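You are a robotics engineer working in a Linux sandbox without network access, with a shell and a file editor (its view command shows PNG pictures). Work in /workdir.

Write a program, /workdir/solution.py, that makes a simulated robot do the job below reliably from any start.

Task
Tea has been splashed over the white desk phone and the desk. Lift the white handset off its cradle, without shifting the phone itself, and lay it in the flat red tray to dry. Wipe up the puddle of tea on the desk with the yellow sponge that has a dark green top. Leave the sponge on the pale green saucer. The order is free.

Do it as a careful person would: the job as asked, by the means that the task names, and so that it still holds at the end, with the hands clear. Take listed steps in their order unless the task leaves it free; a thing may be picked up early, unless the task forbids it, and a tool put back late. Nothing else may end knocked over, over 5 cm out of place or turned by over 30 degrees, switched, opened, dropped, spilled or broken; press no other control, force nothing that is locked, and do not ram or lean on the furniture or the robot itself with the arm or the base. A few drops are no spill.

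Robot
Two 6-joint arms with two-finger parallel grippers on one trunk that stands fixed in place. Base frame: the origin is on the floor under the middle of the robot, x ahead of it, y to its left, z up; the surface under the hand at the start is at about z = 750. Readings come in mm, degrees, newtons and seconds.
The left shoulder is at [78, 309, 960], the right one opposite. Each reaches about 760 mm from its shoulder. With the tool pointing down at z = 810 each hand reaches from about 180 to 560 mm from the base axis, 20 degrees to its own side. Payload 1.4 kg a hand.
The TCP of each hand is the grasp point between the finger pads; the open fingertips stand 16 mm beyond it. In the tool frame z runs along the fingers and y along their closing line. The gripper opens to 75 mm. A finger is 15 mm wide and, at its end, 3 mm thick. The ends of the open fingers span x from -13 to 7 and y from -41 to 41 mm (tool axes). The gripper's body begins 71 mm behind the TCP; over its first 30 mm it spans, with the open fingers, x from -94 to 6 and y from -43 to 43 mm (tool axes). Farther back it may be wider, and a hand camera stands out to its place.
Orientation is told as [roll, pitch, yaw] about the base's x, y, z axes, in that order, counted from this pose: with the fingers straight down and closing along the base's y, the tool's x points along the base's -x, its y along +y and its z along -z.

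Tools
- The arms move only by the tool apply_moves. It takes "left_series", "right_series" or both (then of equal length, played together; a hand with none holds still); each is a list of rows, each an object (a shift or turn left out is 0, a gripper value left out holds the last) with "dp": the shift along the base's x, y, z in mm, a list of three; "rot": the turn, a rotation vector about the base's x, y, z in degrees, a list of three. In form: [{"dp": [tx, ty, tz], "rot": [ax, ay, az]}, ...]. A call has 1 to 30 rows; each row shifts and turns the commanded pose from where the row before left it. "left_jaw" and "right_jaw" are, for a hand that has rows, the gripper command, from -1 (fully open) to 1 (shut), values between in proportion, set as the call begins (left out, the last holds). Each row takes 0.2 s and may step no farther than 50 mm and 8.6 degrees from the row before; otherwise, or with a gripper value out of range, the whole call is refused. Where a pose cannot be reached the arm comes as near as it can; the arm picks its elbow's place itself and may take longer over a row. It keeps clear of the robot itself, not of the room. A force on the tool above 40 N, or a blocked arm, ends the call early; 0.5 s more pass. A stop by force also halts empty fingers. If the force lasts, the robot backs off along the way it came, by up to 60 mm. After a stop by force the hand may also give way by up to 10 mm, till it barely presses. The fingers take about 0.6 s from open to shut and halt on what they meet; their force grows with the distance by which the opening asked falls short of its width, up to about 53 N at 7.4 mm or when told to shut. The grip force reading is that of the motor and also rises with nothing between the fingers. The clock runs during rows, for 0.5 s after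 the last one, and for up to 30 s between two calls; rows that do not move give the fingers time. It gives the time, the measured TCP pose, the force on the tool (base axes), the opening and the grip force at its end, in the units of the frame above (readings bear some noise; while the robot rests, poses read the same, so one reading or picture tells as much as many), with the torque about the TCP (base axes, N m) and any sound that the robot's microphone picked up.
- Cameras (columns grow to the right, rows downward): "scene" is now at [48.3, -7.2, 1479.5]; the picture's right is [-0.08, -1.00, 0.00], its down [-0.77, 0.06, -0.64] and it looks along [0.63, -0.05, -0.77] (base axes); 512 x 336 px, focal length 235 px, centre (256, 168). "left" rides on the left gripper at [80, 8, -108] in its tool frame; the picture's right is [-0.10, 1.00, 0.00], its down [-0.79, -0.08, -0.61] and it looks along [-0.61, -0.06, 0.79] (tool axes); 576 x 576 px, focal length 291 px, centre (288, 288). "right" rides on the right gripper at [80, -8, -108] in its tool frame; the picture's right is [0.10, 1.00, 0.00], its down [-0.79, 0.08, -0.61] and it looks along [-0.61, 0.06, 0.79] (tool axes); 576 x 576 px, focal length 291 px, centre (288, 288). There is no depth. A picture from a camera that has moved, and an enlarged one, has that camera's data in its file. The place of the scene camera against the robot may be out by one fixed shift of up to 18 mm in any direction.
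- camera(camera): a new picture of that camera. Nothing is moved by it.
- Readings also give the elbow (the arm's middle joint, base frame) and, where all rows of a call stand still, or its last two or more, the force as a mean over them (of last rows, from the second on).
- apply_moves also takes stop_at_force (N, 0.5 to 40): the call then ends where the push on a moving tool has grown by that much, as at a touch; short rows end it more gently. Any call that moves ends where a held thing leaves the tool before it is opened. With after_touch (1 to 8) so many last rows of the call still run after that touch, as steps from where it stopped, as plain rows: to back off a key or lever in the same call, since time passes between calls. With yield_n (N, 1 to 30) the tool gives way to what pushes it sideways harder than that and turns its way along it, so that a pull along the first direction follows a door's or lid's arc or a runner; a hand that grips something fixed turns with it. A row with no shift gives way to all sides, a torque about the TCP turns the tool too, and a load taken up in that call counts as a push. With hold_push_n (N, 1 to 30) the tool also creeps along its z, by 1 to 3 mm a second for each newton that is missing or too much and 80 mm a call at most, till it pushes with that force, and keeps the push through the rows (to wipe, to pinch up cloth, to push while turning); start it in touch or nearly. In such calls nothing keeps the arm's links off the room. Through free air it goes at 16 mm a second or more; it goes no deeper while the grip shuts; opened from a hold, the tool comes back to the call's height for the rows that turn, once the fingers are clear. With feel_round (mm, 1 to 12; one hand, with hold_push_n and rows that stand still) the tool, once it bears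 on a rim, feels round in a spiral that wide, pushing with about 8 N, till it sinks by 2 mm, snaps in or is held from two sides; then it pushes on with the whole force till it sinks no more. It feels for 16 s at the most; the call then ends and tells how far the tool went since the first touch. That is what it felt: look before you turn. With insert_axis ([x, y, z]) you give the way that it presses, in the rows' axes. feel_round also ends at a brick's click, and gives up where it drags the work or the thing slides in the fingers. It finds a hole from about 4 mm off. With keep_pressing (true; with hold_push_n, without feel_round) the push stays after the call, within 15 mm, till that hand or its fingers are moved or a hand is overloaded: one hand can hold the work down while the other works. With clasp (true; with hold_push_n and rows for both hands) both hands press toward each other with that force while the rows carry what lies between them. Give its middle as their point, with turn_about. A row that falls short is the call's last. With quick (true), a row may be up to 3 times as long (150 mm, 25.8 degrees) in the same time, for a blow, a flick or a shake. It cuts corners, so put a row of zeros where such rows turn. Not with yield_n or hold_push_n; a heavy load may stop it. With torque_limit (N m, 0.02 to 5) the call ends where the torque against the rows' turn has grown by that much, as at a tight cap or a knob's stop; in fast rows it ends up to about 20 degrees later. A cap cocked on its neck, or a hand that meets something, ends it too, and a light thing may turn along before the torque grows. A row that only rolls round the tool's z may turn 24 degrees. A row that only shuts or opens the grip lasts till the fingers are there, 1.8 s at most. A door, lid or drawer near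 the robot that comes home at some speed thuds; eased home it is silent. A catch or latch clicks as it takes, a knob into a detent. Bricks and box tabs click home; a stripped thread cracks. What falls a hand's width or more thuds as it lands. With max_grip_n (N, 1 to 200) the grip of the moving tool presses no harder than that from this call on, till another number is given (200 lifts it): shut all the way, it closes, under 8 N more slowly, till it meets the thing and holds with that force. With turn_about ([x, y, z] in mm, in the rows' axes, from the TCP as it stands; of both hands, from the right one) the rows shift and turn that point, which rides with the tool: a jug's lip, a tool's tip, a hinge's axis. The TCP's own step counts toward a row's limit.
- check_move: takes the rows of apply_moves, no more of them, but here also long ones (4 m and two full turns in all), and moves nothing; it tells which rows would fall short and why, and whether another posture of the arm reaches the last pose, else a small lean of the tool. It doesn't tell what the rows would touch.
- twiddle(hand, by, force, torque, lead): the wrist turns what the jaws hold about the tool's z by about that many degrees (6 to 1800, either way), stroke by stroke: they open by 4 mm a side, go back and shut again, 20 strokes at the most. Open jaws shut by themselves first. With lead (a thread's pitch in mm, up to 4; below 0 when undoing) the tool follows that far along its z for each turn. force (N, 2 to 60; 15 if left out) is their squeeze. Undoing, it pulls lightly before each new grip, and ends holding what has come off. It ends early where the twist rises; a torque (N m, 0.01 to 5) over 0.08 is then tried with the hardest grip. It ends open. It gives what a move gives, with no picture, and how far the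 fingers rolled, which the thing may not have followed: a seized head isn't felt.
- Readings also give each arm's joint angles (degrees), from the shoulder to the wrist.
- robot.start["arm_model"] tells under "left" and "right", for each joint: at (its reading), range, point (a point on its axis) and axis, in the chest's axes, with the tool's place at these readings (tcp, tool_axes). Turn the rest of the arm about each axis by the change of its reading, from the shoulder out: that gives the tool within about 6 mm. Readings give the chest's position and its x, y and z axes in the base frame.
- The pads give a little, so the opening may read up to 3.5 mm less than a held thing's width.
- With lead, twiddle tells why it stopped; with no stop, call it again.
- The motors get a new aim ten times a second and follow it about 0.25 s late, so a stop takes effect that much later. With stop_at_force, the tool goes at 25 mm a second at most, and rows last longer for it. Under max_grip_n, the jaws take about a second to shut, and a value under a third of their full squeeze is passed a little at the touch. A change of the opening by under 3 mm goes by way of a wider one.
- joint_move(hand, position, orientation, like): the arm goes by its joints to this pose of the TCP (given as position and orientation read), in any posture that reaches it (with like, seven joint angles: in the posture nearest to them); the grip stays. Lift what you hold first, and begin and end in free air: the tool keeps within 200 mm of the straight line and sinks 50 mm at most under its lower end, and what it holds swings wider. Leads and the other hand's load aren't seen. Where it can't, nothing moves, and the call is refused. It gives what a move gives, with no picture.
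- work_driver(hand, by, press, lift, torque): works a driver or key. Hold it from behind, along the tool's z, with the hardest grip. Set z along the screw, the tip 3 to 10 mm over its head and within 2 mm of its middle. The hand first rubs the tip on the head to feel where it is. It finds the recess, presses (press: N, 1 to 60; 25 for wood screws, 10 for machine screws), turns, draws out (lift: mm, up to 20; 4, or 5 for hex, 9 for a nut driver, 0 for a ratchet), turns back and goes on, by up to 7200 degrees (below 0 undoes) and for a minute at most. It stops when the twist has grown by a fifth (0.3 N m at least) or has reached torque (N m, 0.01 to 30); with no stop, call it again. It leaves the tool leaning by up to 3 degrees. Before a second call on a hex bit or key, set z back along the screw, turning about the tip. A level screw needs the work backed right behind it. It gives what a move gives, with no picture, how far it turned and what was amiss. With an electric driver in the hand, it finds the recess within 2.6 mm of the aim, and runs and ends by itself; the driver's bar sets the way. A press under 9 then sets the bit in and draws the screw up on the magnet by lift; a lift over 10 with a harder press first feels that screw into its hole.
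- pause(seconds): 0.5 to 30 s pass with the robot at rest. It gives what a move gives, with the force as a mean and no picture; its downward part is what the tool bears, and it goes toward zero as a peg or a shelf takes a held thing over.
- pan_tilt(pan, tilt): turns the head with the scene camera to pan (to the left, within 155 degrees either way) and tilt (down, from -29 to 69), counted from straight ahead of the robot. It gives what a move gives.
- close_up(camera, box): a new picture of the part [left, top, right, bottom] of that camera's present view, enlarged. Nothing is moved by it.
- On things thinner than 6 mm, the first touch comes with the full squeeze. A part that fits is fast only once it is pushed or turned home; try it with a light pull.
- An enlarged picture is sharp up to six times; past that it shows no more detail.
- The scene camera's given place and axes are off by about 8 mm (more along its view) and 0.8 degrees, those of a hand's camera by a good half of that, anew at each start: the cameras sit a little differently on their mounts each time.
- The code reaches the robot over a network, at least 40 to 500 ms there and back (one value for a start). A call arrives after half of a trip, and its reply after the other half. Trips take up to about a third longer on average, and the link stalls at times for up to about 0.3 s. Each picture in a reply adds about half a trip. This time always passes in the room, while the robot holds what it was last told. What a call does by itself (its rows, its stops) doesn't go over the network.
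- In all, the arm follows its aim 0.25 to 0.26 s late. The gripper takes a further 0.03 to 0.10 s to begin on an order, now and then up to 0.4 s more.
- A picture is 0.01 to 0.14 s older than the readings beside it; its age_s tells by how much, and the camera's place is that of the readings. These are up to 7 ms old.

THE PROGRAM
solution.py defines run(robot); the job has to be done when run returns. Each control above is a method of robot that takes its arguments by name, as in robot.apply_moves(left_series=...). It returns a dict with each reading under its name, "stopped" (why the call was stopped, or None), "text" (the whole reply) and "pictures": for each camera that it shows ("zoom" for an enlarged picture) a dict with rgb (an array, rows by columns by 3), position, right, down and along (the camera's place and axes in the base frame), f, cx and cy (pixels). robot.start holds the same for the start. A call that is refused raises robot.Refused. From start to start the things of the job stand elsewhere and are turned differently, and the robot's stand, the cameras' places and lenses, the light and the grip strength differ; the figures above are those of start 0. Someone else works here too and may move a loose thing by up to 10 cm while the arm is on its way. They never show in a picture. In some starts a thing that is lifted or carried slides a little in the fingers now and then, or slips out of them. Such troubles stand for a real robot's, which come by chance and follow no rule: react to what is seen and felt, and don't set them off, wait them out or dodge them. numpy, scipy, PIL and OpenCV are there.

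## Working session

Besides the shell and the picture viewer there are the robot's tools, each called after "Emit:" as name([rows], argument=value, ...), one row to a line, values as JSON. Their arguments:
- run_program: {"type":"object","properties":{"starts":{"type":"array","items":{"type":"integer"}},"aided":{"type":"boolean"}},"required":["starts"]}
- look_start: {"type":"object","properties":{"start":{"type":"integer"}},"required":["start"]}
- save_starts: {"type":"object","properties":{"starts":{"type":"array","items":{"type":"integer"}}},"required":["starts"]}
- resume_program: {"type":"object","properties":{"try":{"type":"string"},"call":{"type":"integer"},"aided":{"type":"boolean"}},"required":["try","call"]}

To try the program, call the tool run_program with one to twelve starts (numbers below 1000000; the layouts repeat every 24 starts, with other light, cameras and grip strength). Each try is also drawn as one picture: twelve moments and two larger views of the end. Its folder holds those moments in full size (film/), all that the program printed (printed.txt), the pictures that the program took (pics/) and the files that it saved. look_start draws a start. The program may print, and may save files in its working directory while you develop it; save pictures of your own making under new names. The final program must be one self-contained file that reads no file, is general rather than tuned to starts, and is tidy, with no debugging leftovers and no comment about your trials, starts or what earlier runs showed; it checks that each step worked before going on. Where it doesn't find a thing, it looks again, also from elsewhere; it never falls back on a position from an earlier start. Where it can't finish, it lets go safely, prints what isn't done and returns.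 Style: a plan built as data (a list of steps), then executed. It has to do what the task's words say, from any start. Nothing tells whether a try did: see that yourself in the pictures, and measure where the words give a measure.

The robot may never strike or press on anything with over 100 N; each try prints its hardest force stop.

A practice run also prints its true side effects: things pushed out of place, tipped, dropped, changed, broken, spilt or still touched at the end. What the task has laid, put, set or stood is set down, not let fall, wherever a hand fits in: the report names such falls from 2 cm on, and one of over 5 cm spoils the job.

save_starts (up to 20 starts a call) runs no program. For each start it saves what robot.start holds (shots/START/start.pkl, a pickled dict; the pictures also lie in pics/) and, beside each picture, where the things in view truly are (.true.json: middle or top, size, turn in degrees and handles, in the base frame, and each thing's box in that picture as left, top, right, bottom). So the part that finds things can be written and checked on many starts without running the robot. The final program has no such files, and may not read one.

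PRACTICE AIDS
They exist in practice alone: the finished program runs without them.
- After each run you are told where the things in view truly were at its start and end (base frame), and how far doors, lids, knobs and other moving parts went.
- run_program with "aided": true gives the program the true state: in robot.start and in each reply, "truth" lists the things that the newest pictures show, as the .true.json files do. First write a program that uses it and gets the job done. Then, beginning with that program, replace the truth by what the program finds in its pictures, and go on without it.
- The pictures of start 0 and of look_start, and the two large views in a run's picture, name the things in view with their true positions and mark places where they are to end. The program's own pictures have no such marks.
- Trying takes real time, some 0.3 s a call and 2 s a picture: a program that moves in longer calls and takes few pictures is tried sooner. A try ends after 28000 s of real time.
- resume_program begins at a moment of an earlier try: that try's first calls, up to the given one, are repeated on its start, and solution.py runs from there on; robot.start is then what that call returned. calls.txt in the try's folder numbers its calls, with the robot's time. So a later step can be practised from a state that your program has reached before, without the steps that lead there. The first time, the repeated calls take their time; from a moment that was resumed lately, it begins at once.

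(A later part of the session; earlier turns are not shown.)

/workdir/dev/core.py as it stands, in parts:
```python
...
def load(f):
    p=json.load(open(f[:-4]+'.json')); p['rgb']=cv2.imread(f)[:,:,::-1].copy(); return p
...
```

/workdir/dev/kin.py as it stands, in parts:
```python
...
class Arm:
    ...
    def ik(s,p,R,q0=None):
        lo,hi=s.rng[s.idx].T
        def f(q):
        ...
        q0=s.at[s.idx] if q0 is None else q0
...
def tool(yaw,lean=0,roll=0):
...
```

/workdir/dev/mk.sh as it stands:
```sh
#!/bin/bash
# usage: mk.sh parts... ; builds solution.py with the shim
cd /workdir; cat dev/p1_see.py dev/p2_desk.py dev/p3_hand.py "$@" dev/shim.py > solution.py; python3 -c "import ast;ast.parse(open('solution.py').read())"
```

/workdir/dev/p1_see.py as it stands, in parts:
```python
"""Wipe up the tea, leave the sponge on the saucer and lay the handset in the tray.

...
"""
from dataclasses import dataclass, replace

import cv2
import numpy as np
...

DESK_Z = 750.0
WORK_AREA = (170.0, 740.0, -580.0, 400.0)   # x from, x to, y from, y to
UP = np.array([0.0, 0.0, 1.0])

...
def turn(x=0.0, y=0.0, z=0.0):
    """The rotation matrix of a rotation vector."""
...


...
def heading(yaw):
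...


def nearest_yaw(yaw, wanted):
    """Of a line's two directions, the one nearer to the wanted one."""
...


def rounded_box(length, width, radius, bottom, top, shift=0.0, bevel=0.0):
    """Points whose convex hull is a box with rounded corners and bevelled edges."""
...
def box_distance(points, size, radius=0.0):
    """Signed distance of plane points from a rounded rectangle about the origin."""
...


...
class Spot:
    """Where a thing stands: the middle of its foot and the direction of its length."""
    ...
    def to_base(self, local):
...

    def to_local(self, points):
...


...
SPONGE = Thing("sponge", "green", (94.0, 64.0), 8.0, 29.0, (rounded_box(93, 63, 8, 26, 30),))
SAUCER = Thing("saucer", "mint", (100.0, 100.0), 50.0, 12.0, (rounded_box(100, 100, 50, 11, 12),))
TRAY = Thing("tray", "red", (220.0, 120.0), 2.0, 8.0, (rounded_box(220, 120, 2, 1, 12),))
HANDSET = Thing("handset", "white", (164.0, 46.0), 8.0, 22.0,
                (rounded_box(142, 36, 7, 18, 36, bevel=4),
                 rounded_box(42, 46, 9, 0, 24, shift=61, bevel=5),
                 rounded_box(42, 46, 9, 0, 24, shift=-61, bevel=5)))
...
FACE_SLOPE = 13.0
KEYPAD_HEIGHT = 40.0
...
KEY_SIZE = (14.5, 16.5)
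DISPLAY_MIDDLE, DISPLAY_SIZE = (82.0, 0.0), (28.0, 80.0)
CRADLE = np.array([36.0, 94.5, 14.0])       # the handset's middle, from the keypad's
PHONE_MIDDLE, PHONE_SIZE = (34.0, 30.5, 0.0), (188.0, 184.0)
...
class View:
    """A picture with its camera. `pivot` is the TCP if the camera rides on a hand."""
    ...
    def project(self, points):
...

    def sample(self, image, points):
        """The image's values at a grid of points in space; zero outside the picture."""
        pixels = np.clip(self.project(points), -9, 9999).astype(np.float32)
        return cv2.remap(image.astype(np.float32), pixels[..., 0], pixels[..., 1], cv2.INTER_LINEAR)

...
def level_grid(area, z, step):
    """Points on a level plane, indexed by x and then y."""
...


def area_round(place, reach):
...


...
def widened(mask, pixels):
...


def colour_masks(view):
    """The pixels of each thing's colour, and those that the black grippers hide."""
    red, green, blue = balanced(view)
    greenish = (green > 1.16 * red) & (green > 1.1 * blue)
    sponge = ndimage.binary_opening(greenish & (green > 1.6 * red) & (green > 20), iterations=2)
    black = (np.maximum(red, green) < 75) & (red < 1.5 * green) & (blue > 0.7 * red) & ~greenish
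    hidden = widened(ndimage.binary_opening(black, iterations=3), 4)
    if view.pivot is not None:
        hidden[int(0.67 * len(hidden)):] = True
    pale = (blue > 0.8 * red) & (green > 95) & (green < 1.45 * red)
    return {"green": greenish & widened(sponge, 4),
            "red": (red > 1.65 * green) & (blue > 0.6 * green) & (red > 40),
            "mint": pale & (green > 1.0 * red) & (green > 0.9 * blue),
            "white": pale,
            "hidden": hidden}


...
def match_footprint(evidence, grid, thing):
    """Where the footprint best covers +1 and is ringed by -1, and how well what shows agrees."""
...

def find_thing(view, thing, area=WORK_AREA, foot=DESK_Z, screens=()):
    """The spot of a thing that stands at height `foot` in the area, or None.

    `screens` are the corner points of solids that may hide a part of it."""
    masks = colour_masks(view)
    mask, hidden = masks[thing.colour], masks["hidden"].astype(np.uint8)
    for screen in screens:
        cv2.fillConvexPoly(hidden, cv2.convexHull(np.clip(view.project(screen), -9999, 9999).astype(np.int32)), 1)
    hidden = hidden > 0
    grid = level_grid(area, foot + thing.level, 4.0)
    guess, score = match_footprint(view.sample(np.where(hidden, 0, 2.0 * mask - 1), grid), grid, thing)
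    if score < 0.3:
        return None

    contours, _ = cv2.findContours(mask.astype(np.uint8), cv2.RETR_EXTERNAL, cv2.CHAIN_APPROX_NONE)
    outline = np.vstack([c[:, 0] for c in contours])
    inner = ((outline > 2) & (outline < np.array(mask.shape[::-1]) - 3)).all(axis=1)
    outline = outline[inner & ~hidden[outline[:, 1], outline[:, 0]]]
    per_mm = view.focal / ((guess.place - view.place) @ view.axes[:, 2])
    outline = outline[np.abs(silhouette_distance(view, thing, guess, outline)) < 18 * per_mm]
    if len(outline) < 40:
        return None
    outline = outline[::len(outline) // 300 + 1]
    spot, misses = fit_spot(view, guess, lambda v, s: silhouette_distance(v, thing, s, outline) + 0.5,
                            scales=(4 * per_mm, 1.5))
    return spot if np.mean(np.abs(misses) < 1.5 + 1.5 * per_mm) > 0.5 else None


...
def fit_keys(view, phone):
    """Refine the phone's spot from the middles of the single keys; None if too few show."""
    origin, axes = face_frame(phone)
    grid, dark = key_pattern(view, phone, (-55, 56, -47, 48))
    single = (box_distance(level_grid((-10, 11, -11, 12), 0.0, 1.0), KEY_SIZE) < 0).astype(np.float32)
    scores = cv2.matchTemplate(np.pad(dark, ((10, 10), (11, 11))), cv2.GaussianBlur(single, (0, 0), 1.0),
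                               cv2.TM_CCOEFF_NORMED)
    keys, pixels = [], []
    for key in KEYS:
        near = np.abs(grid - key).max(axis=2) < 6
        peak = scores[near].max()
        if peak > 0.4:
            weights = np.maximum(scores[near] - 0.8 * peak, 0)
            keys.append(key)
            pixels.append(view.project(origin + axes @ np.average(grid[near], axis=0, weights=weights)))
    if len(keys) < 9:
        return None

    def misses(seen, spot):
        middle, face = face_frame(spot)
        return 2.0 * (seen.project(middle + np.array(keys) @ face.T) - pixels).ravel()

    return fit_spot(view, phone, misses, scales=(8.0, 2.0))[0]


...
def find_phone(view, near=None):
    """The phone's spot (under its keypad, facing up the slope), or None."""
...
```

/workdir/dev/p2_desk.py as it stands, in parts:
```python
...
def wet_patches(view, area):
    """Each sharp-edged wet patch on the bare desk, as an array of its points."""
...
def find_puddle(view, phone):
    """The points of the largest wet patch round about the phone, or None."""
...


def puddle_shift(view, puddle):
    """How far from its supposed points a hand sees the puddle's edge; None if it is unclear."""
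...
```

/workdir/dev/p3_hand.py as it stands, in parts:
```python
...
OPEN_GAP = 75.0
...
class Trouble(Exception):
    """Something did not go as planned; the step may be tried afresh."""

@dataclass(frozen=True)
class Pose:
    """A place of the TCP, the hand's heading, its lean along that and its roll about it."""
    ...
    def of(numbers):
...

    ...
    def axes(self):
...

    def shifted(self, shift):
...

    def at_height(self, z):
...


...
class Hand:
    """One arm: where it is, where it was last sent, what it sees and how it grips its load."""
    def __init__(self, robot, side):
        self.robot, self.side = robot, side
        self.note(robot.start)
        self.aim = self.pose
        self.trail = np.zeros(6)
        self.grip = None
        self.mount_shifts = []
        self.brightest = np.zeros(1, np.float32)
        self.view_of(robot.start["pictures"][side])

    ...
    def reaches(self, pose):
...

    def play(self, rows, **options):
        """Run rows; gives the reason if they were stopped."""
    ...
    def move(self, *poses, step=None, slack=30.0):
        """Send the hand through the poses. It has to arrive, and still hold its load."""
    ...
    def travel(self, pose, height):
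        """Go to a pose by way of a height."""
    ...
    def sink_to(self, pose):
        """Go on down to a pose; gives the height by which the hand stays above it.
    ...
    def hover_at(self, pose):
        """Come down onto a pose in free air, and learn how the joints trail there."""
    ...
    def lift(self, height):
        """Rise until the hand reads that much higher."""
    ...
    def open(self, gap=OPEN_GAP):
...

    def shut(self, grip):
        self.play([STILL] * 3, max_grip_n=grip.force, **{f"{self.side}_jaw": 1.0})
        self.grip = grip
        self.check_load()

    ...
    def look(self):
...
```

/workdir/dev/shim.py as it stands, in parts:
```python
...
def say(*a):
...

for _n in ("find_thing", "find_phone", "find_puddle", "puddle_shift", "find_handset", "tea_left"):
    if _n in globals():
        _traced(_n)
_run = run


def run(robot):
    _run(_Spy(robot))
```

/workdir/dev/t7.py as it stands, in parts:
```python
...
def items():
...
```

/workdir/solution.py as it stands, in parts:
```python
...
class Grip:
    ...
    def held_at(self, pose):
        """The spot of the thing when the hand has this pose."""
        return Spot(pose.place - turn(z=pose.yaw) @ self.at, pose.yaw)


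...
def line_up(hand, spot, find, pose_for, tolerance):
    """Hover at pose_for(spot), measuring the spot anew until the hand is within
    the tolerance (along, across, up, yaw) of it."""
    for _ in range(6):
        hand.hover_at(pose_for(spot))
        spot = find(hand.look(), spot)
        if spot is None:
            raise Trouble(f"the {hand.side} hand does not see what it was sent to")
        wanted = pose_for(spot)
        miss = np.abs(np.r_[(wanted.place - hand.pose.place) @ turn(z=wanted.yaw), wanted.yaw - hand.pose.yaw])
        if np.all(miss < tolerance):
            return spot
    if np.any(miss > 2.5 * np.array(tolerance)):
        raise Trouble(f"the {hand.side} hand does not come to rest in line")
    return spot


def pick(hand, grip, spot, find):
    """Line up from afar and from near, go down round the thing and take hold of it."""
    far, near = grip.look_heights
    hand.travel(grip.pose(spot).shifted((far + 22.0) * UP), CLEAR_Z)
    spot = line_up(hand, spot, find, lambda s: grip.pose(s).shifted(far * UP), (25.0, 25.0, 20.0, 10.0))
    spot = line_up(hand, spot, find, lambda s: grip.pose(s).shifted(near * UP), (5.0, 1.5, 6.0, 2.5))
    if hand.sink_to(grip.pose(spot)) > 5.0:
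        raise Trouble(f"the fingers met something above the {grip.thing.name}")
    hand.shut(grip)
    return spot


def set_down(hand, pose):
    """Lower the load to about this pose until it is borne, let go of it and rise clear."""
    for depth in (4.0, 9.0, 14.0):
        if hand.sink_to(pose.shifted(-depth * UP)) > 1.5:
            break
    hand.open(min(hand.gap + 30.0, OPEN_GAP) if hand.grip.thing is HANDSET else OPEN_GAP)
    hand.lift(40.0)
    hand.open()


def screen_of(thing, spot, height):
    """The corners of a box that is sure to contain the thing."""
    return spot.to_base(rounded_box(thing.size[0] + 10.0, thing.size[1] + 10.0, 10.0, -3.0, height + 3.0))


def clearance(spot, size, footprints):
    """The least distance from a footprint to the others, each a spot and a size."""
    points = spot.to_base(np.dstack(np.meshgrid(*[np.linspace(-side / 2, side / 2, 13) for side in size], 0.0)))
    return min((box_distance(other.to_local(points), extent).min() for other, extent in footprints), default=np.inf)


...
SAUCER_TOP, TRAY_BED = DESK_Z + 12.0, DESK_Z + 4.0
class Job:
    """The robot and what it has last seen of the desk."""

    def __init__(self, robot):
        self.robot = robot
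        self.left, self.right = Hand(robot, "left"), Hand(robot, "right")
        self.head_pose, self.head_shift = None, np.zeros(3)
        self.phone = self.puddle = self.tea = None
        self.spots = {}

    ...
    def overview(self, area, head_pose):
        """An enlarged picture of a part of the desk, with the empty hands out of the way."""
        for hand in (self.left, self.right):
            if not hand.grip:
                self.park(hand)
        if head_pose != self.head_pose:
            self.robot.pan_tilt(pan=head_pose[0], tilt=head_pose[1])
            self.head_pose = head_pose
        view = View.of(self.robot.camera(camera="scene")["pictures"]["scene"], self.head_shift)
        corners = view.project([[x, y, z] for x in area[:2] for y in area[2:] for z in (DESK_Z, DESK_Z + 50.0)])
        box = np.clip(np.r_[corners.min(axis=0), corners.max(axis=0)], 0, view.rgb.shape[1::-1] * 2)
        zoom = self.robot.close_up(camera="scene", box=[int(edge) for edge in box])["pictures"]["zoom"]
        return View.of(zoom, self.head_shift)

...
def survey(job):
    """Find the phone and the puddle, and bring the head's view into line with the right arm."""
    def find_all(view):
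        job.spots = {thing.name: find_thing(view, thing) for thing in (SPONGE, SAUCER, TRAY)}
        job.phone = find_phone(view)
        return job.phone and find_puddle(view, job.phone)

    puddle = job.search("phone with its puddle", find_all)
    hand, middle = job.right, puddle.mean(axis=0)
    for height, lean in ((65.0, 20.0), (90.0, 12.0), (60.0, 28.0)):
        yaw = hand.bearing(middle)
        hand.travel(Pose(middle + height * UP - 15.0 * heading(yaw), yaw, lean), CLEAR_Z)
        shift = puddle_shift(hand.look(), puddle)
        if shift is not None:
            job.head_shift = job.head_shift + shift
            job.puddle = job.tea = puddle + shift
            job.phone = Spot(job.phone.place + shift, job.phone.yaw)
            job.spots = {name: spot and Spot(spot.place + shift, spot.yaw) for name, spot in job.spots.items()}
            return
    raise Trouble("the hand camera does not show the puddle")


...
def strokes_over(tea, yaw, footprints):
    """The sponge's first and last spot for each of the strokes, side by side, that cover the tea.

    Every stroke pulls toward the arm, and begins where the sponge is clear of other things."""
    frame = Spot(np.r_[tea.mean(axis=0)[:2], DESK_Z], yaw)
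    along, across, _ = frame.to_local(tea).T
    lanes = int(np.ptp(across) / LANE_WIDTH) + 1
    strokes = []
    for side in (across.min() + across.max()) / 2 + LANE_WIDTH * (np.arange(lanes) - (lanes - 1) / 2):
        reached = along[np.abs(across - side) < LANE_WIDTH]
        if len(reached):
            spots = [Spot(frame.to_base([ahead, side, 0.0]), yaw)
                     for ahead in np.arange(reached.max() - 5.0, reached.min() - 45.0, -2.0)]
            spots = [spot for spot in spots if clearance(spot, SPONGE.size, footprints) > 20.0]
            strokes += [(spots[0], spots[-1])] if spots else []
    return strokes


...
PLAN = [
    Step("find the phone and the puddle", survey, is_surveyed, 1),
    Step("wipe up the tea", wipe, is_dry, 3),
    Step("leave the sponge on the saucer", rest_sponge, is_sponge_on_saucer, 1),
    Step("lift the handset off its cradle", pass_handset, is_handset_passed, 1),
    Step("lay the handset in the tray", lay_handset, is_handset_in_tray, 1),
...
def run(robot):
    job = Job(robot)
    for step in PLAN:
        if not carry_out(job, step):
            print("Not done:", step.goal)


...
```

View /workdir/dev/a.png

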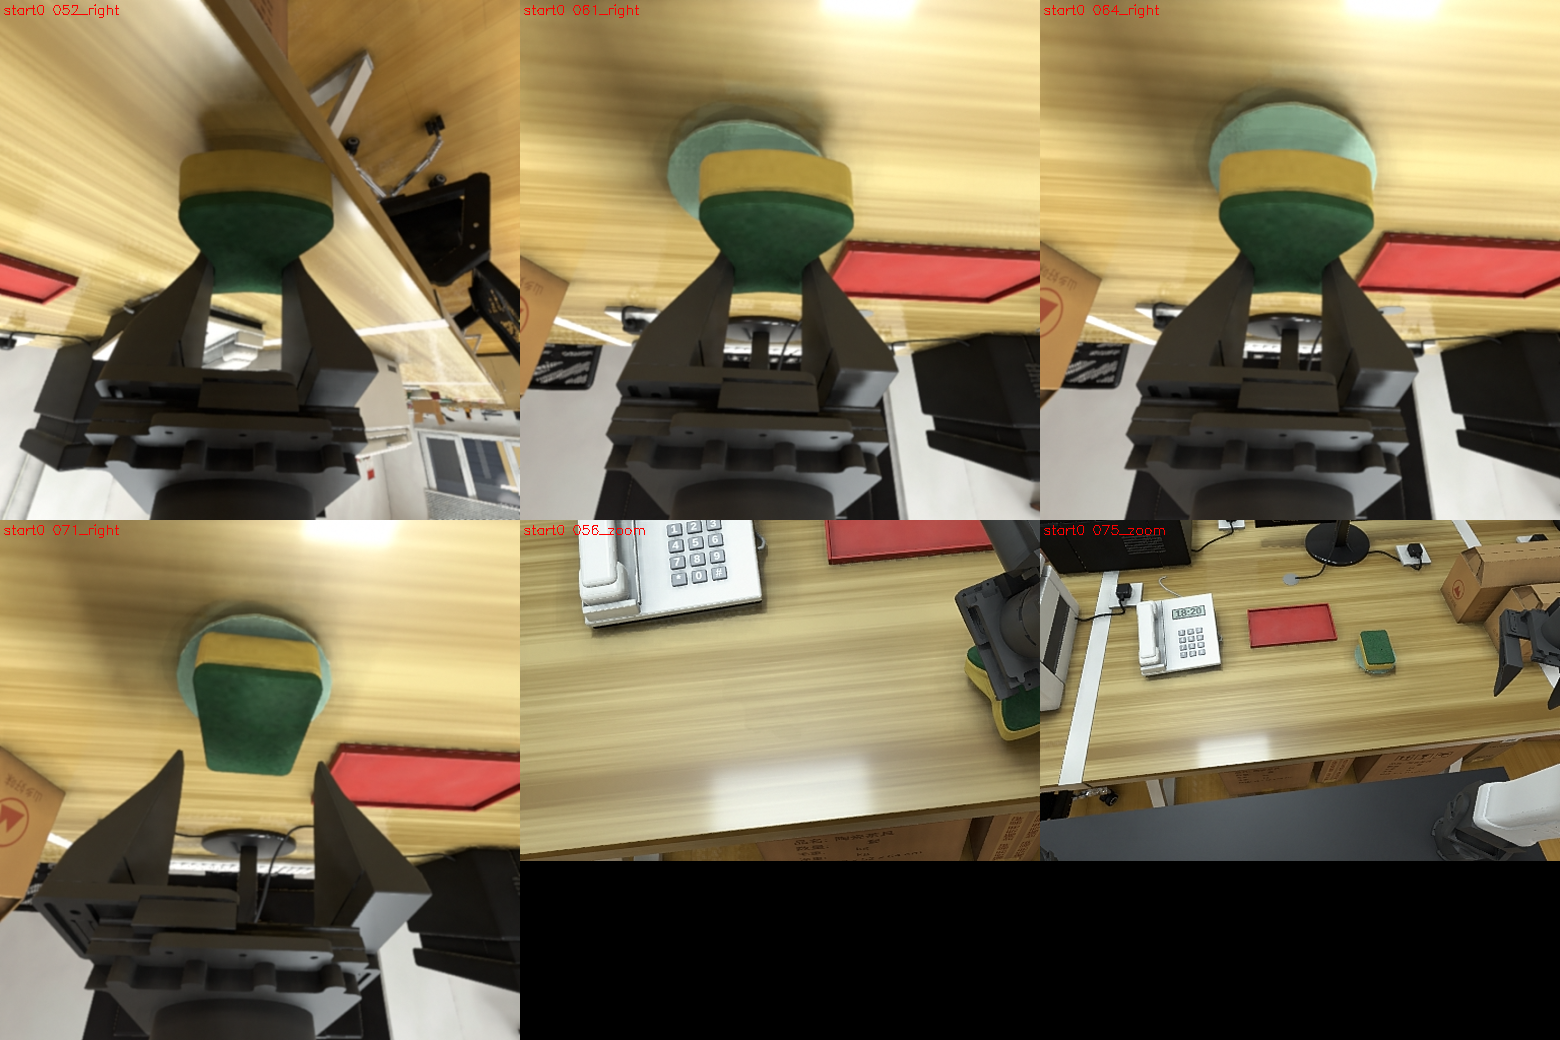

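```bash
cd /workdir; python3 - <<'E'
s=open('/workdir/dev/p1_see.py').read()
s=s.replace("CRADLE = np.array([36.0, 94.5, 14.0])","CRADLE = np.array([36.0, 92.0, 14.0])")
s=s.replace('''def find_thing(view, thing, area=WORK_AREA, foot=DESK_Z, screens=()):
    """The spot of a thing that stands at height `foot` in the area, or None.

    `screens` are the corner points of solids that may hide a part of it."""''','''def find_thing(view, thing, area=WORK_AREA, foot=DESK_Z, screens=(), before=None):
    """The spot of a thing that stands at height `foot` in the area, or None.

    `screens` are the corner points of solids that may hide a part of it. What had
    the thing's colour in the view `before` is taken to be something else."""''')
s=s.replace('''    guess, score = match_footprint(view.sample(np.where(hidden, 0, 2.0 * mask - 1), grid), grid, thing)
''','''    evidence = view.sample(np.where(hidden, 0, 2.0 * mask - 1), grid)
    if before is not None:
        evidence[before.sample(widened(colour_masks(before)[thing.colour], 2), grid) > 0] = 0.0
    guess, score = match_footprint(evidence, grid, thing)
''')
s=s.replace('''        if peak > 0.4:
''','''        corners = view.project(origin + (key + rounded_box(*KEY_SIZE, 1.0, 0.0, 0.0) * 1.3) @ axes.T)
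        if peak > 0.4 and view.shows(corners).all():
''')
s=s.replace('''    def sample(self, image, points):''','''    def shows(self, pixels):
        return ((pixels > 2) & (pixels < np.array(self.rgb.shape[1::-1]) - 3)).all(axis=-1)

    def sample(self, image, points):''')
s=s.replace('''    inner = ((outline > 2) & (outline < np.array(mask.shape[::-1]) - 3)).all(axis=1)
    outline = outline[inner & ~hidden''','''    outline = outline[view.shows(outline) & ~hidden''')
s=s.replace("if len(keys) < 9:","if len(keys) < 8:")
s=s.replace('''    contours, _ = cv2.findContours(mask.astype(np.uint8), cv2.RETR_EXTERNAL''','''    contours, _ = cv2.findContours(mask.astype(np.uint8), cv2.RETR_EXTERNAL''')
s=s.replace("pale = (blue > 0.8 * red) & (green > 95)","pale = (blue > 0.8 * red) & (green > 70)")
open('/workdir/dev/p1_see.py','w').write(s)

s=open('/workdir/dev/p2_desk.py').read()
s+='''

def tea_left(view, puddle):
    """The points in and round the puddle's place that are still wet, or hidden from view."""
    masks = colour_masks(view)
    hidden = view.sample(masks["hidden"] | masks["green"], puddle[None])[0] > 0.5
    patches = [patch for patch in wet_patches(view, area_round(puddle.mean(axis=0), 90.0)) if len(patch) > 5]
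    return np.vstack([puddle[hidden], *patches])


def saucer_offset(view, sponge):
    """How far off the saucer's middle a sponge lies, judged by the rim that shows round it."""
    grid = level_grid(area_round(sponge.place, 110.0), SAUCER_TOP, 1.5)
    mint = ndimage.binary_opening(view.sample(colour_masks(view)["mint"], grid) > 0.5, iterations=2)
    if mint.sum() < 150:
        return np.inf
    return np.percentile(np.linalg.norm((grid[mint] - sponge.place)[:, :2], axis=1), 98) - SAUCER.radius
'''
open('/workdir/dev/p2_desk.py','w').write(s)
s=open('/workdir/dev/p1_see.py').read()
s=s.replace("DESK_Z = 750.0\n","DESK_Z = 750.0\nSAUCER_TOP, TRAY_BED = DESK_Z + 12.0, DESK_Z + 4.0\n")
open('/workdir/dev/p1_see.py','w').write(s)
E
cat > dev/p4_job.py <<'E'


# ---------------------------------------------------------------- picking and placing

@dataclass(frozen=True)
class Grip:
    """How a thing is taken: the TCP in the axes of its spot, the hand's lean, the squeeze,
    the finger gaps that mean it is held, and the heights from which the hand lines up."""
    thing: Thing
    at: tuple
    lean: float
    force: float
    gaps: tuple
    look_heights: tuple
    roll: float = 0.0

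    def pose(self, spot, height=0.0):
        return Pose(spot.to_base(self.at) + height * UP, spot.yaw, self.lean, self.roll)

    def held_at(self, pose):
        """The spot of the thing when the hand has this pose."""
        return Spot(pose.place - turn(z=pose.yaw) @ self.at, pose.yaw)


SPONGE_GRIP = Grip(SPONGE, (-3.0, 0.0, 26.0), 28.0, 11.0, (18.0, 62.0), (85.0, 32.0))
HANDSET_GRIP = Grip(HANDSET, (-4.0, 0.0, 30.0), 25.0, 30.0, (26.0, 50.0), (95.0, 38.0))
# In the cradle the handset is placed by the phone's spot, and gripped high, above the side rails.
CRADLE_GRIP = Grip(HANDSET, tuple(KEYPAD_HEIGHT * UP + turn(y=-FACE_SLOPE) @ (CRADLE + [-4.0, 0.0, 19.0])),
                   28.0, 30.0, (26.0, 42.0), (90.0, 38.0))
LEVELLED_GRIP = replace(CRADLE_GRIP, at=(-4.0, 0.0, 35.0), lean=CRADLE_GRIP.lean - FACE_SLOPE)
CLEAR_Z = 880.0         # an empty hand passes over everything on the desk at this height
CARRY_HEIGHT = 30.0
LANE_WIDTH = 30.0


def facing(hand, spot):
    """The spot, read in the direction that suits the hand."""
    return Spot(spot.place, nearest_yaw(spot.yaw, hand.bearing(spot.place) + (10.0 if hand.side == "right" else -10.0)))


def reaching_grip(hand, grip, spot):
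    """The grip, rolled toward the shoulder as little as lets the hand work at the spot; or None."""
    bearing = hand.bearing(spot.place)
    for roll in np.sign(bearing - spot.yaw) * np.arange(0.0, 25.0, 4.0):
        rolled = replace(grip, roll=roll)
        if hand.reaches(rolled.pose(spot, 50.0).shifted(12.0 * heading(bearing))):
            return rolled
    return None


def screen_of(thing, spot):
    """The corners of a box that is sure to contain the thing."""
    top = max(solid[:, 2].max() for solid in thing.solids)
    return spot.to_base(rounded_box(thing.size[0] + 10.0, thing.size[1] + 10.0, 10.0, -3.0, top + 4.0))


def clearance(spot, size, footprints):
    """The least distance from a footprint to the others, each a spot and a size."""
    points = spot.to_base(np.dstack(np.meshgrid(*[np.linspace(-side / 2, side / 2, 13) for side in size], 0.0)))
    return min((box_distance(other.to_local(points), extent).min() for other, extent in footprints), default=np.inf)


def finder(hand, thing):
    """A function that finds the thing in the hand's view near where it was, facing the same way."""
    def find(view, last):
        screens = [screen_of(hand.grip.thing, hand.grip.held_at(hand.pose))] if hand.grip else []
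        spot = find_thing(view, thing, area_round(last.place, 200.0), screens=screens)
        return spot and Spot(spot.place, last.yaw if thing is SAUCER else nearest_yaw(spot.yaw, last.yaw))
    return find


def line_up(hand, grip, spot, height, find, tolerance):
    """Hover over a spot, measuring it anew until the hand is within the tolerance
    (along, across, up, yaw) of its pose there. Gives the spot as last measured."""
    for _ in range(6):
        hand.hover_at(grip.pose(spot, height))
        spot = find(hand.look(), spot)
        if spot is None:
            raise Trouble(f"the {hand.side} hand does not see what it was sent to")
        wanted = grip.pose(spot, height)
        miss = np.abs(np.r_[(wanted.place - hand.pose.place) @ turn(z=wanted.yaw), wanted.yaw - hand.pose.yaw])
        if np.all(miss < tolerance):
            return spot
    if np.any(miss > 2.5 * np.array(tolerance)):
        raise Trouble(f"the {hand.side} hand does not come to rest in line")
    return spot


def pick(hand, grip, spot, find):
    """Line up from afar and from near, go down round the thing, take hold and lift it."""
    far, near = grip.look_heights
    hand.travel(grip.pose(spot, far + 22.0), CLEAR_Z)
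    spot = line_up(hand, grip, spot, far, find, (25.0, 25.0, 20.0, 10.0))
    spot = line_up(hand, grip, spot, near, find, (5.0, 1.8, 6.0, 2.5))
    if hand.sink_to(grip.pose(spot)) > 6.0:
        raise Trouble(f"the fingers met something above the {grip.thing.name}")
    hand.shut(grip)
    hand.lift(CARRY_HEIGHT - 4.0)
    return spot


def set_down(hand, pose):
    """Lower the load to about this pose until it is borne, let go of it and rise clear."""
    for depth in (4.0, 9.0, 14.0, 19.0):
        if hand.sink_to(pose.shifted(-depth * UP)) > 1.5:
            break
    hand.open(min(hand.gap + 35.0, OPEN_GAP))
    hand.lift(40.0)
    hand.open()


# ---------------------------------------------------------------- what the robot knows

PARKED = {"left": Pose(np.array([230.0, 420.0, 1010.0]), 20.0, 0.0),
          "right": Pose(np.array([230.0, -420.0, 1010.0]), -20.0, 0.0)}
HEAD_POSES = ((-6.0, 58.0), (-22.0, 52.0), (12.0, 52.0))
HANDOVER = np.array([-170.0, -120.0, 0.0])      # from the phone's spot: within both arms' reach


class Job:
    """The robot and what it has last seen of the desk."""

    def __init__(self, robot):
        self.robot = robot
        self.left, self.right = Hand(robot, "left"), Hand(robot, "right")
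        self.head_pose, self.head_shift = None, np.zeros(3)
        self.first_view = self.phone = self.puddle = None
        self.tea = np.empty((0, 3))
        self.spots = {}
        self.cradle_rise = 0.0

    def park(self, hand):
        parked = PARKED[hand.side]
        if np.linalg.norm(hand.pose.place - parked.place) > 30.0:
            raised = hand.aim.at_height(max(hand.aim.place[2], 920.0))
            drawn_in = Pose(np.array([min(raised.place[0], 280.0), raised.place[1], 1000.0]), parked.yaw, 5.0)
            hand.move(raised, drawn_in, parked)

    def overview(self, area, head_pose=HEAD_POSES[0]):
        """An enlarged picture of a part of the desk, with the empty hands out of the way."""
        for hand in (self.left, self.right):
            if not hand.grip:
                self.park(hand)
        if head_pose != self.head_pose:
            self.robot.pan_tilt(pan=head_pose[0], tilt=head_pose[1])
            self.head_pose = head_pose
        view = View.of(self.robot.camera(camera="scene")["pictures"]["scene"], self.head_shift)
        corners = view.project([[x, y, z] for x in area[:2] for y in area[2:] for z in (DESK_Z, DESK_Z + 50.0)])
        box = np.clip(np.r_[corners.min(axis=0), corners.max(axis=0)], 0, view.rgb.shape[1::-1] * 2)
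        zoom = self.robot.close_up(camera="scene", box=[int(edge) for edge in box])["pictures"]["zoom"]
        return View.of(zoom, self.head_shift)

    def take_stock(self, *wanted):
        """Find the things on the desk afresh; look in other directions for wanted ones that are missing."""
        self.spots = {}
        for head_pose in HEAD_POSES:
            view = self.overview(WORK_AREA, head_pose)
            self.phone = find_phone(view, self.phone) or self.phone
            for thing in (SPONGE, SAUCER, TRAY, HANDSET):
                self.spots[thing] = self.spots.get(thing) or find_thing(
                    view, thing, before=self.first_view if thing is HANDSET else None)
            if all(self.spots[thing] for thing in wanted):
                return

    def spot_of(self, thing):
        if not self.spots.get(thing):
            raise Trouble(f"the {thing.name} is not to be seen")
        return self.spots[thing]

    def footprints(self, but):
        """The footprints of the phone and of the other things on the desk."""
        return [(Spot(self.phone.to_base(PHONE_MIDDLE), self.phone.yaw), PHONE_SIZE)] + [
            (spot, thing.size) for thing, spot in self.spots.items() if spot and thing is not but]

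    def put_aside(self, hand):
        """Lay the hand's load on a free, dry patch of the desk, if it can where both hands reach."""
        grip, footprints = hand.grip, self.footprints(but=hand.grip.thing)
        if len(self.tea):
            footprints.append((Spot(self.tea.mean(axis=0), 0.0), np.ptp(self.tea, axis=0)[:2]))
        offsets = sorted(level_grid((-30.0, 21.0, -160.0, 161.0), 0.0, 10.0).reshape(-1, 3), key=np.linalg.norm)
        spots = [Spot(self.phone.to_base(HANDOVER + offset), self.phone.yaw) for offset in offsets]
        spot = max(spots, key=lambda spot: min(clearance(spot, grip.thing.size, footprints), 35.0))
        spot = Spot(np.r_[spot.place[:2], DESK_Z], spot.yaw)
        hand.move(grip.pose(spot, CARRY_HEIGHT))
        hand.hover_at(grip.pose(spot, 15.0))
        set_down(hand, grip.pose(spot))

    def recover(self):
        """After trouble: lay down what is held, open the hands and raise them."""
        for hand in (self.left, self.right):
            try:
                if hand.grip:
                    hand.lift(10.0)
                    self.put_aside(hand)
            except Trouble as trouble:
                print(f"Trouble in laying the load aside: {trouble}")
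            hand.let_go()


# ---------------------------------------------------------------- the steps

def survey(job):
    """Find the phone and the puddle, and bring the head's view into line with the right arm."""
    for head_pose in HEAD_POSES:
        view = job.overview(WORK_AREA, head_pose)
        job.phone = find_phone(view)
        puddle = job.phone and find_puddle(view, job.phone)
        if puddle is not None:
            break
    else:
        raise Trouble("the phone with its puddle is not to be seen")
    hand, middle = job.right, puddle.mean(axis=0)
    yaw = hand.bearing(middle)
    for height, lean in ((65.0, 20.0), (90.0, 12.0), (60.0, 28.0)):
        hand.travel(Pose(middle + height * UP - 15.0 * heading(yaw), yaw, lean), CLEAR_Z)
        shift = puddle_shift(hand.look(), puddle)
        if shift is not None:
            job.head_shift = shift
            job.first_view = replace(view, place=view.place + shift)
            job.puddle = job.tea = puddle + shift
            return
    raise Trouble("the hand camera does not show the puddle")


def is_surveyed(job):
    return job.puddle is not None


def take_sponge(job):
    hand = job.right
    if not hand.grip:
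        job.take_stock(SPONGE, SAUCER)
        pick(hand, SPONGE_GRIP, facing(hand, job.spot_of(SPONGE)), finder(hand, SPONGE))


def strokes_over(tea, yaw, footprints):
    """The sponge's first and last spot for each of the strokes, side by side, that cover the tea.

    Every stroke pulls toward the arm, and begins where the sponge is clear of other things."""
    frame = Spot(np.r_[tea.mean(axis=0)[:2], DESK_Z], yaw)
    along, across, _ = frame.to_local(tea).T
    lanes = int(np.ptp(across) / LANE_WIDTH) + 1
    strokes = []
    for side in (across.min() + across.max()) / 2 + LANE_WIDTH * (np.arange(lanes) - (lanes - 1) / 2):
        reached = along[np.abs(across - side) < LANE_WIDTH]
        if len(reached):
            spots = [Spot(frame.to_base([ahead, side, 0.0]), yaw)
                     for ahead in np.arange(reached.max() - 5.0, reached.min() - 40.0, -2.0)]
            spots = [spot for spot in spots if clearance(spot, SPONGE.size, footprints) > 20.0]
            strokes += [(spots[0], spots[-1])] if spots else []
    return strokes


def wipe(job):
    take_sponge(job)
    hand = job.right
    for first, last in strokes_over(job.tea, hand.bearing(job.tea.mean(axis=0)), job.footprints(but=SPONGE)):
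        hand.hover_at(SPONGE_GRIP.pose(first, 18.0))
        hand.sink_to(SPONGE_GRIP.pose(first, -3.0))
        hand.move(hand.aim.shifted(last.place - first.place), step=10.0, slack=60.0)
        hand.move(replace(hand.aim, place=hand.pose.place + CARRY_HEIGHT * UP))


def is_dry(job):
    hand, middle = job.right, job.puddle.mean(axis=0)
    if hand.grip:
        hand.move(SPONGE_GRIP.pose(Spot(middle + [-20.0, -230.0, 0.0], 20.0), CARRY_HEIGHT + 5.0))
    job.tea = tea_left(job.overview(area_round(middle, 160.0)), job.puddle)
    return len(job.tea) == 0


def rest_sponge(job):
    take_sponge(job)
    hand, saucer = job.right, job.spot_of(SAUCER)
    saucer = Spot(saucer.place, max(hand.bearing(saucer.place), 0.0))
    top = SAUCER_TOP - DESK_Z
    saucer = line_up(hand, SPONGE_GRIP, saucer, top + CARRY_HEIGHT, finder(hand, SAUCER), (6.0, 5.0, 10.0, 10.0))
    set_down(hand, SPONGE_GRIP.pose(saucer, top))
    job.spots[SPONGE] = saucer


def is_sponge_on_saucer(job):
    if job.right.grip or not job.spots.get(SPONGE):
        return False
    area = area_round(job.spots[SPONGE].place, 150.0)
    view = job.overview(area)
    sponge = find_thing(view, SPONGE, area, SAUCER_TOP)
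    return sponge is not None and saucer_offset(view, sponge) < 14.0


def take_handset(job, hand):
    """Pick the handset up from the desk or the tray."""
    spot = facing(hand, job.spot_of(HANDSET))
    grip = reaching_grip(hand, HANDSET_GRIP, spot)
    if grip is None:
        raise Trouble(f"the {hand.side} hand does not reach the handset")
    pick(hand, grip, spot, finder(hand, HANDSET))


def lift_from_cradle(job):
    """Lift the handset, then draw it back off the phone, keeping away from the keys."""
    def find(view, last):
        phone = find_phone(view, last)
        return phone and Spot(phone.place + job.cradle_rise * UP, phone.yaw)

    hand = job.left
    try:
        phone = pick(hand, CRADLE_GRIP, job.phone, find)
    except Trouble:
        if CRADLE_GRIP.gaps[1] < hand.gap < OPEN_GAP - 5.0:     # the fingers have met the rails
            job.cradle_rise += 5.0
        raise
    hand.move(replace(hand.aim, lean=LEVELLED_GRIP.lean).shifted(-195.0 * heading(phone.yaw) - 15.0 * UP))
    hand.grip = LEVELLED_GRIP
    hand.move(hand.aim.at_height(DESK_Z + CARRY_HEIGHT + LEVELLED_GRIP.at[2]))


def hand_over(job):
    """The left hand lays the handset where the right hand can take it."""
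    hand = job.left
    hand.move(Pose(np.array([300.0, CRADLE_GRIP.pose(job.phone).place[1], 960.0]), job.phone.yaw, 10.0))
    if job.spots[HANDSET]:
        take_handset(job, hand)
    else:
        lift_from_cradle(job)
    job.put_aside(hand)


def is_handset_in_reach(job):
    job.take_stock(TRAY)
    spot = job.spots[HANDSET]
    return bool(spot and reaching_grip(job.right, HANDSET_GRIP, facing(job.right, spot)))


def lay_handset(job):
    if not is_handset_in_reach(job):
        hand_over(job)
        job.take_stock(TRAY, HANDSET)
    hand = job.right
    tray = facing(hand, job.spot_of(TRAY))
    take_handset(job, hand)
    grip = reaching_grip(hand, HANDSET_GRIP, tray)
    if grip is None:
        raise Trouble("the right hand does not reach the tray")
    bed = TRAY_BED - DESK_Z
    hand.move(grip.pose(tray, bed + CARRY_HEIGHT))
    tray = line_up(hand, grip, tray, bed + CARRY_HEIGHT, finder(hand, TRAY), (6.0, 6.0, 10.0, 4.0))
    set_down(hand, grip.pose(tray, bed))
    job.spots[TRAY] = tray


def is_handset_in_tray(job):
    area = area_round(job.spot_of(TRAY).place, 180.0)
    view = job.overview(area)
    handset = find_thing(view, HANDSET, area, TRAY_BED, before=job.first_view)
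    tray = handset and find_thing(view, TRAY, area, screens=[screen_of(HANDSET, handset)])
    if not tray:
        return False
    corners = handset.to_base(rounded_box(*HANDSET.size, HANDSET.radius, 0.0, 0.0))
    return box_distance(tray.to_local(corners), TRAY.size).max() < -7.0


# ---------------------------------------------------------------- the plan

@dataclass(frozen=True)
class Step:
    goal: str
    act: Callable
    is_done: Callable
    tries: int


PLAN = [
    Step("find the phone and the puddle", survey, is_surveyed, 2),
    Step("wipe up the tea", wipe, is_dry, 5),
    Step("leave the sponge on the saucer", rest_sponge, is_sponge_on_saucer, 4),
    Step("lift the handset off its cradle", hand_over, is_handset_in_reach, 4),
    Step("lay the handset in the tray", lay_handset, is_handset_in_tray, 4),
]


def carry_out(job, step):
    """Act until the step's check holds; tells whether it came to that."""
    for tries_left in range(step.tries, -1, -1):
        try:
            if step.is_done(job):
                return True
            if tries_left:
                step.act(job)
        except (Trouble, job.robot.Refused) as trouble:
            print(f"Trouble in trying to {step.goal}: {trouble}")
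            job.recover()
    return False


def run(robot):
    job = Job(robot)
    for step in PLAN:
        if not carry_out(job, step):
            print("Not done:", step.goal)
E
python3 - <<'E'
s=open('/workdir/dev/p1_see.py').read()
s=s.replace("from dataclasses import dataclass, replace\n","from dataclasses import dataclass, replace\nfrom typing import Callable\n")
s=s.replace('''@dataclass(frozen=True)
class Thing:''','''@dataclass(frozen=True, eq=False)
class Thing:''')
open('/workdir/dev/p1_see.py','w').write(s)
s=open('/workdir/dev/p3_hand.py').read()
s=s.replace('''    def shut(self, grip):''','''    def let_go(self):
        """Whatever has happened: lower a load until it is borne, open and rise, without giving up."""
        for _ in range(12 if self.grip else 0):
            before = self.pose.place[2]
            self.aim = self.aim.shifted(-10.0 * UP)
            if self.play([{"dp": [0.0, 0.0, -5.0]}] * 2) or self.pose.place[2] - self.aim.place[2] > 14.0:
                break
        self.open()
        if self.pose.place[2] < 880.0:
            self.aim = self.aim.shifted(60.0 * UP)
            self.play([{"dp": [0.0, 0.0, 10.0]}] * 6)

    def shut(self, grip):''').replace("            before = self.pose.place[2]\n","")
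open('/workdir/dev/p3_hand.py','w').write(s)
s=open('/workdir/dev/shim.py').read()
s=s.replace('"find_handset", "tea_left")','"saucer_offset", "tea_left")')
s=s.replace('''_run = run
''','''_run = run
_co = carry_out


def carry_out(job, step):
    say("=====", step.goal)
    r = _co(job, step)
    say("===== result", r)
    return r


_print = print


def print(*a, **k):
    if "file" not in k:
        _print("!!!!!", *a, file=_LOG, flush=True)
    _print(*a, **k)
''')
open('/workdir/dev/shim.py','w').write(s)
E
dev/mk.sh dev/p4_job.py
```

```text
(no output)
```

Emit:
run_program(starts=[0], aided=true)

```text
start 0: the program ran to its end; ended at 72 s after 62 calls; force stops 0; side effects: sponge was laid on the spill, not wiped over it; picture: runs/010_start0/film.png
truly, at the start (base frame, mm): cordless phone handset middle [569.0, 225.0, 811.0], turned -87.0 degrees; void card tray bed top [600.0, -120.0, 754.0], turned -90.0 degrees; sponge middle [474.0, -108.0, 766.0]; saucer middle [477.0, -310.0, 756.0], turned 61.0 degrees; white printer scanner lid middle [570.0, 558.0, 921.0], turned to -0.0 degrees (shut 0.0, open 80.0); white printer middle [568.0, 578.0, 841.0], turned -178.0 degrees; void card tray middle [600.0, -120.0, 756.0], turned -90.0 degrees; desk phone hash key middle [518.0, 105.0, 784.0], slid to -0.0 (shut 0.0, open 2.0); desk phone nine key middle [537.0, 106.0, 788.0], slid to -0.0 (shut 0.0, open 2.0); desk phone zero key middle [517.0, 126.0, 783.0], slid to -0.0 (shut 0.0, open 2.0); desk phone six key middle [556.0, 107.0, 792.0], slid to -0.0 (shut 0.0, open 2.0); desk phone eight key middle [536.0, 127.0, 788.0], slid to -0.0 (shut 0.0, open 2.0); desk phone star key middle [516.0, 147.0, 783.0], slid to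 -0.0 (shut 0.0, open 2.0); desk phone three key middle [575.0, 109.0, 797.0], slid to -0.0 (shut 0.0, open 2.0); desk phone five key middle [555.0, 128.0, 792.0], slid to -0.0 (shut 0.0, open 2.0); desk phone seven key middle [535.0, 148.0, 787.0], slid to -0.0 (shut 0.0, open 2.0)
truly, at the end (base frame, mm): cordless phone handset middle [569.0, 225.0, 811.0], turned -87.0 degrees; void card tray bed top [600.0, -120.0, 754.0], turned -90.0 degrees; sponge middle [474.0, -108.0, 766.0]; saucer middle [477.0, -310.0, 756.0], turned 61.0 degrees; desk phone hash key middle [518.0, 105.0, 784.0], slid to -0.0 (shut 0.0, open 2.0); desk phone zero key middle [517.0, 126.0, 783.0], slid to -0.0 (shut 0.0, open 2.0); desk phone star key middle [516.0, 147.0, 783.0], slid to -0.0 (shut 0.0, open 2.0); desk phone nine key middle [537.0, 106.0, 788.0], slid to -0.0 (shut 0.0, open 2.0); desk phone eight key middle [536.0, 127.0, 788.0], slid to -0.0 (shut 0.0, open 2.0); desk phone seven key middle [535.0, 148.0, 787.0], slid to -0.0 (shut 0.0, open 2.0); desk phone six key middle [556.0, 107.0, 792.0], slid to -0.0 (shut 0.0, open 2.0); desk phone five key middle [555.0, 128.0, 792.0], slid to -0.0 (shut 0.0, open 2.0); desk phone four key middle [553.0, 149.0, 791.0], slid to -0.0 (shut 0.0, open 2.0); desk phone three key middle [575.0, 109.0, 797.0], slid to -0.0 (shut 0.0, open 2.0); desk phone two key middle [574.0, 130.0, 796.0], slid to -0.0 (shut 0.0, open 2.0); desk phone one key middle [572.0, 151.0, 796.0], slid to -0.0 (shut 0.0, open 2.0)
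truly, parts that move: white printer scanner lid turns from 0 (shut) to 80 (open) degrees: -0 at the start, -0 to -0 on the way, -0 at the end; desk phone hash key slides from 0 (shut) to 2 (open) mm: -0 at the start, -0 to -0 on the way, -0 at the end; desk phone nine key slides from 0 (shut) to 2 (open) mm: -0 at the start, -0 to -0 on the way, -0 at the end; desk phone zero key slides from 0 (shut) to 2 (open) mm: -0 at the start, -0 to -0 on the way, -0 at the end; desk phone six key slides from 0 (shut) to 2 (open) mm: -0 at the start, -0 to -0 on the way, -0 at the end; desk phone eight key slides from 0 (shut) to 2 (open) mm: -0 at the start, -0 to -0 on the way, -0 at the end; desk phone star key slides from 0 (shut) to 2 (open) mm: -0 at the start, -0 to -0 on the way, -0 at the end; desk phone three key slides from 0 (shut) to 2 (open) mm: -0 at the start, -0 to -0 on the way, -0 at the end
Trouble in trying to wipe up the tea: the right hand fell short of its aim
Trouble in trying to wipe up the tea: the right hand fell short of its aim
Trouble in trying to wipe up the tea: the right hand fell short of its aim
Trouble in trying to wipe up the tea: the right hand fell short of its aim
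Trouble in trying to wipe up the tea: the right hand fell short of its aim
Trouble in trying to wipe up the tea: the right hand fell short of its aim
Not done: wipe up the tea
Trouble in trying to leave the sponge on the saucer: the right hand fell short of its aim
Trouble in trying to leave the sponge on the saucer: the right hand fell short of its aim
Trouble in trying to leave the sponge on the saucer: the right hand fell short of its aim
Trouble in trying to leave the sponge on the saucer: the right hand fell short of its aim
Not done: leave the sponge on the saucer
Trouble in trying to lift the handset off its cradle: the right hand fell short of its aim
Trouble in trying to lift the handset off its cradle: the right hand fell short of its aim
Trouble in trying to lift the handset off its cradle: the right hand fell short of its aim
Trouble in trying to lift the handset off its cradle: the right hand fell short of its aim
Trouble in trying to lift the handset off its cradle: the right hand fell short of its aim
Not done: lift the handset off its cradle
Trouble in trying to lay the handset in the tray: the tray is not to be seen
Trouble in trying to lay the handset in the tray: the tray is not to be seen
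Trouble in trying to lay the handset in the tray: the tray is not to be seen
Trouble in trying to lay the handset in the tray: the tray is not to be seen
Trouble in trying to lay the handset in the tray: the tray is not to be seen
Not done: lay the handset in the tray
```

```bash
cd /workdir; cat > dev/lg.sh <<'E'
#!/bin/bash
# usage: lg.sh run [from to]; compact log
grep -v "camera=scene *handset\|camera=scene *sponge" runs/$1*/log.txt | sed -e 's/apply_moves //; s/_series//; s/camera camera=/cam /; s/  */ /g; s/\[ /[/g; s/np.float64//g; s/array//g; s/\.0\b//g; s/ key=[^]]*]//; s/ -> t[0-9.]*//; s/\. / /g; s/\.\]/]/g' | if [ -z "$T" ]; then sed -E 's/ (handset|saucer|tray|sponge)=\[.*//; s/ F\[[^]]*\]//'; else cat; fi | sed -n "${2:-1},${3:-9999}p" | cut -c1-${W:-200}
E
dev/lg.sh 010 1 24
```

```text
===== find the phone and the puddle
1 left=7r [-49.6 -18.5 21.7] [232.9 420.3 1009 ] [20 0.1 -0.1] gap75 f0.2
2 right=14r [-71.7 -279 11.8] [228.2 -421 1008.9] [-20.2 0.2 -0.4] gap75 f0.1
3 pan_tilt pan=-6 tilt=58
5 close_up camera=scene box=[94, 97, 450, 276]
 find_phone (([557.5, 147.3, 750 ]), (4.4))
 find_puddle 1588 pts [402.3 60.9 750 ]
6 right=18r [162 470 -195] [394.4 49.9 821 ] [45.9 20.6 -0.3] gap75 f0
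7 cam right
 puddle_shift [-14 -2 0]
===== result True
===== wipe up the tea
8 right=30r [-162 -470 195] [298.4 52.3 981.5] [-11.9 7.2 0.1] gap75 f0.1 TEXT right hand out of reach, approached as far as the arm can: row 15 (row 15: joint 4 at its end (1 is at the shoulder); sho
!!!!! Trouble in trying to wipe up the tea: the right hand fell short of its aim
9 left=1r [0 0 0] left_jaw=-1 [232 420 1008.8] [20 -0.1 -0.1] gap75 f0.1
10 right=1r [0 0 0] right_jaw=-1 [298.4 52.3 981.6] [-11.9 7.2 0.1] gap75 f0.1
11 right=3r [0 0 0] [292.1 50.5 989.4] [-12.1 7.1 0.7] gap75 f0
!!!!! Trouble in trying to wipe up the tea: the right hand fell short of its aim
12 left=1r [0 0 0] left_jaw=-1 [231.9 420 1008.8] [20 -0.1 -0.1] gap75 f0
13 right=1r [0 0 0] right_jaw=-1 [292.6 50.8 990 ] [-12.1 7.3 0.9] gap75 f0
14 right=3r [0 0 0] [294.2 52.2 992.2] [-12.1 7.6 1.4] gap75 f0.1
!!!!! Trouble in trying to wipe up the tea: the right hand fell short of its aim
15 left=1r [0 0 0] left_jaw=-1 [231.9 420 1008.8] [20 -0.1 -0.1] gap75 f0.1
16 right=1r [0 0 0] right_jaw=-1 [294.5 52 992 ] [-12.2 7.6 1.4] gap75 f0
```

```bash
cd /workdir; grep -E "^8 " runs/010_start0/log.txt | cut -c1-900; cat > dev/k4.py <<'E'
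import sys; sys.path.insert(0,'dev')
from kin import *
np.set_printoptions(precision=0,suppress=True,linewidth=200)
s=pickle.load(open('shots/0/start.pkl','rb'))
Rr=Arm(s,'right'); print(Rr.rng.T, Rr.pt[0])
for z in (780,860,920,960,1010):
    out=[]
    for r in (150,200,250,300,350,400,450,500,550,600,640):
        ok=[l for l in range(-10,61,5) if Rr.ik(np.array([Rr.pt[0][0]+r,Rr.pt[0][1],z]),tool(0,l))[1]<0.5]
        out.append(f'{r}:{ok[0]}..{ok[-1]}' if ok else f'{r}:-')
    print(z,*out)
E
python3 dev/k4.py
```

```text
8 apply_moves right_series=30r [-162. -470.  195.] -> t19.3 [298.4  52.3 981.5] [-11.9   7.2   0.1] F[3.6, 4.1, 0.5] gap75.0 f0.1 TEXT right hand out of reach, approached as far as the arm can: row 15 (row 15: joint 4 at its end (1 is at the shoulder); short by 6.0 mm and 3.0 degrees)
[[-148.  -88.    0.    2.  -88.    2. -118.]
 [ 173.  118.    0.  175.   88.  178.  118.]] [  60. -300.  -41.]
780 150:-10..25 200:-10..35 250:-10..45 300:-10..60 350:-10..60 400:-10..60 450:-5..60 500:5..60 550:15..60 600:30..60 640:40..60
860 150:-10..45 200:-10..50 250:-10..55 300:-10..60 350:-10..60 400:-10..60 450:0..60 500:10..60 550:20..60 600:30..60 640:40..60
920 150:-10..55 200:-10..60 250:-10..60 300:-10..60 350:-10..60 400:-5..60 450:5..60 500:15..60 550:25..60 600:35..60 640:45..60
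960 150:-10..60 200:-10..60 250:-10..60 300:-10..60 350:-5..60 400:0..60 450:10..60 500:20..60 550:30..60 600:40..60 640:50..60
1010 150:-5..60 200:-5..60 250:-5..60 300:0..60 350:5..60 400:10..60 450:15..60 500:25..60 550:35..60 600:45..60 640:55..60
```

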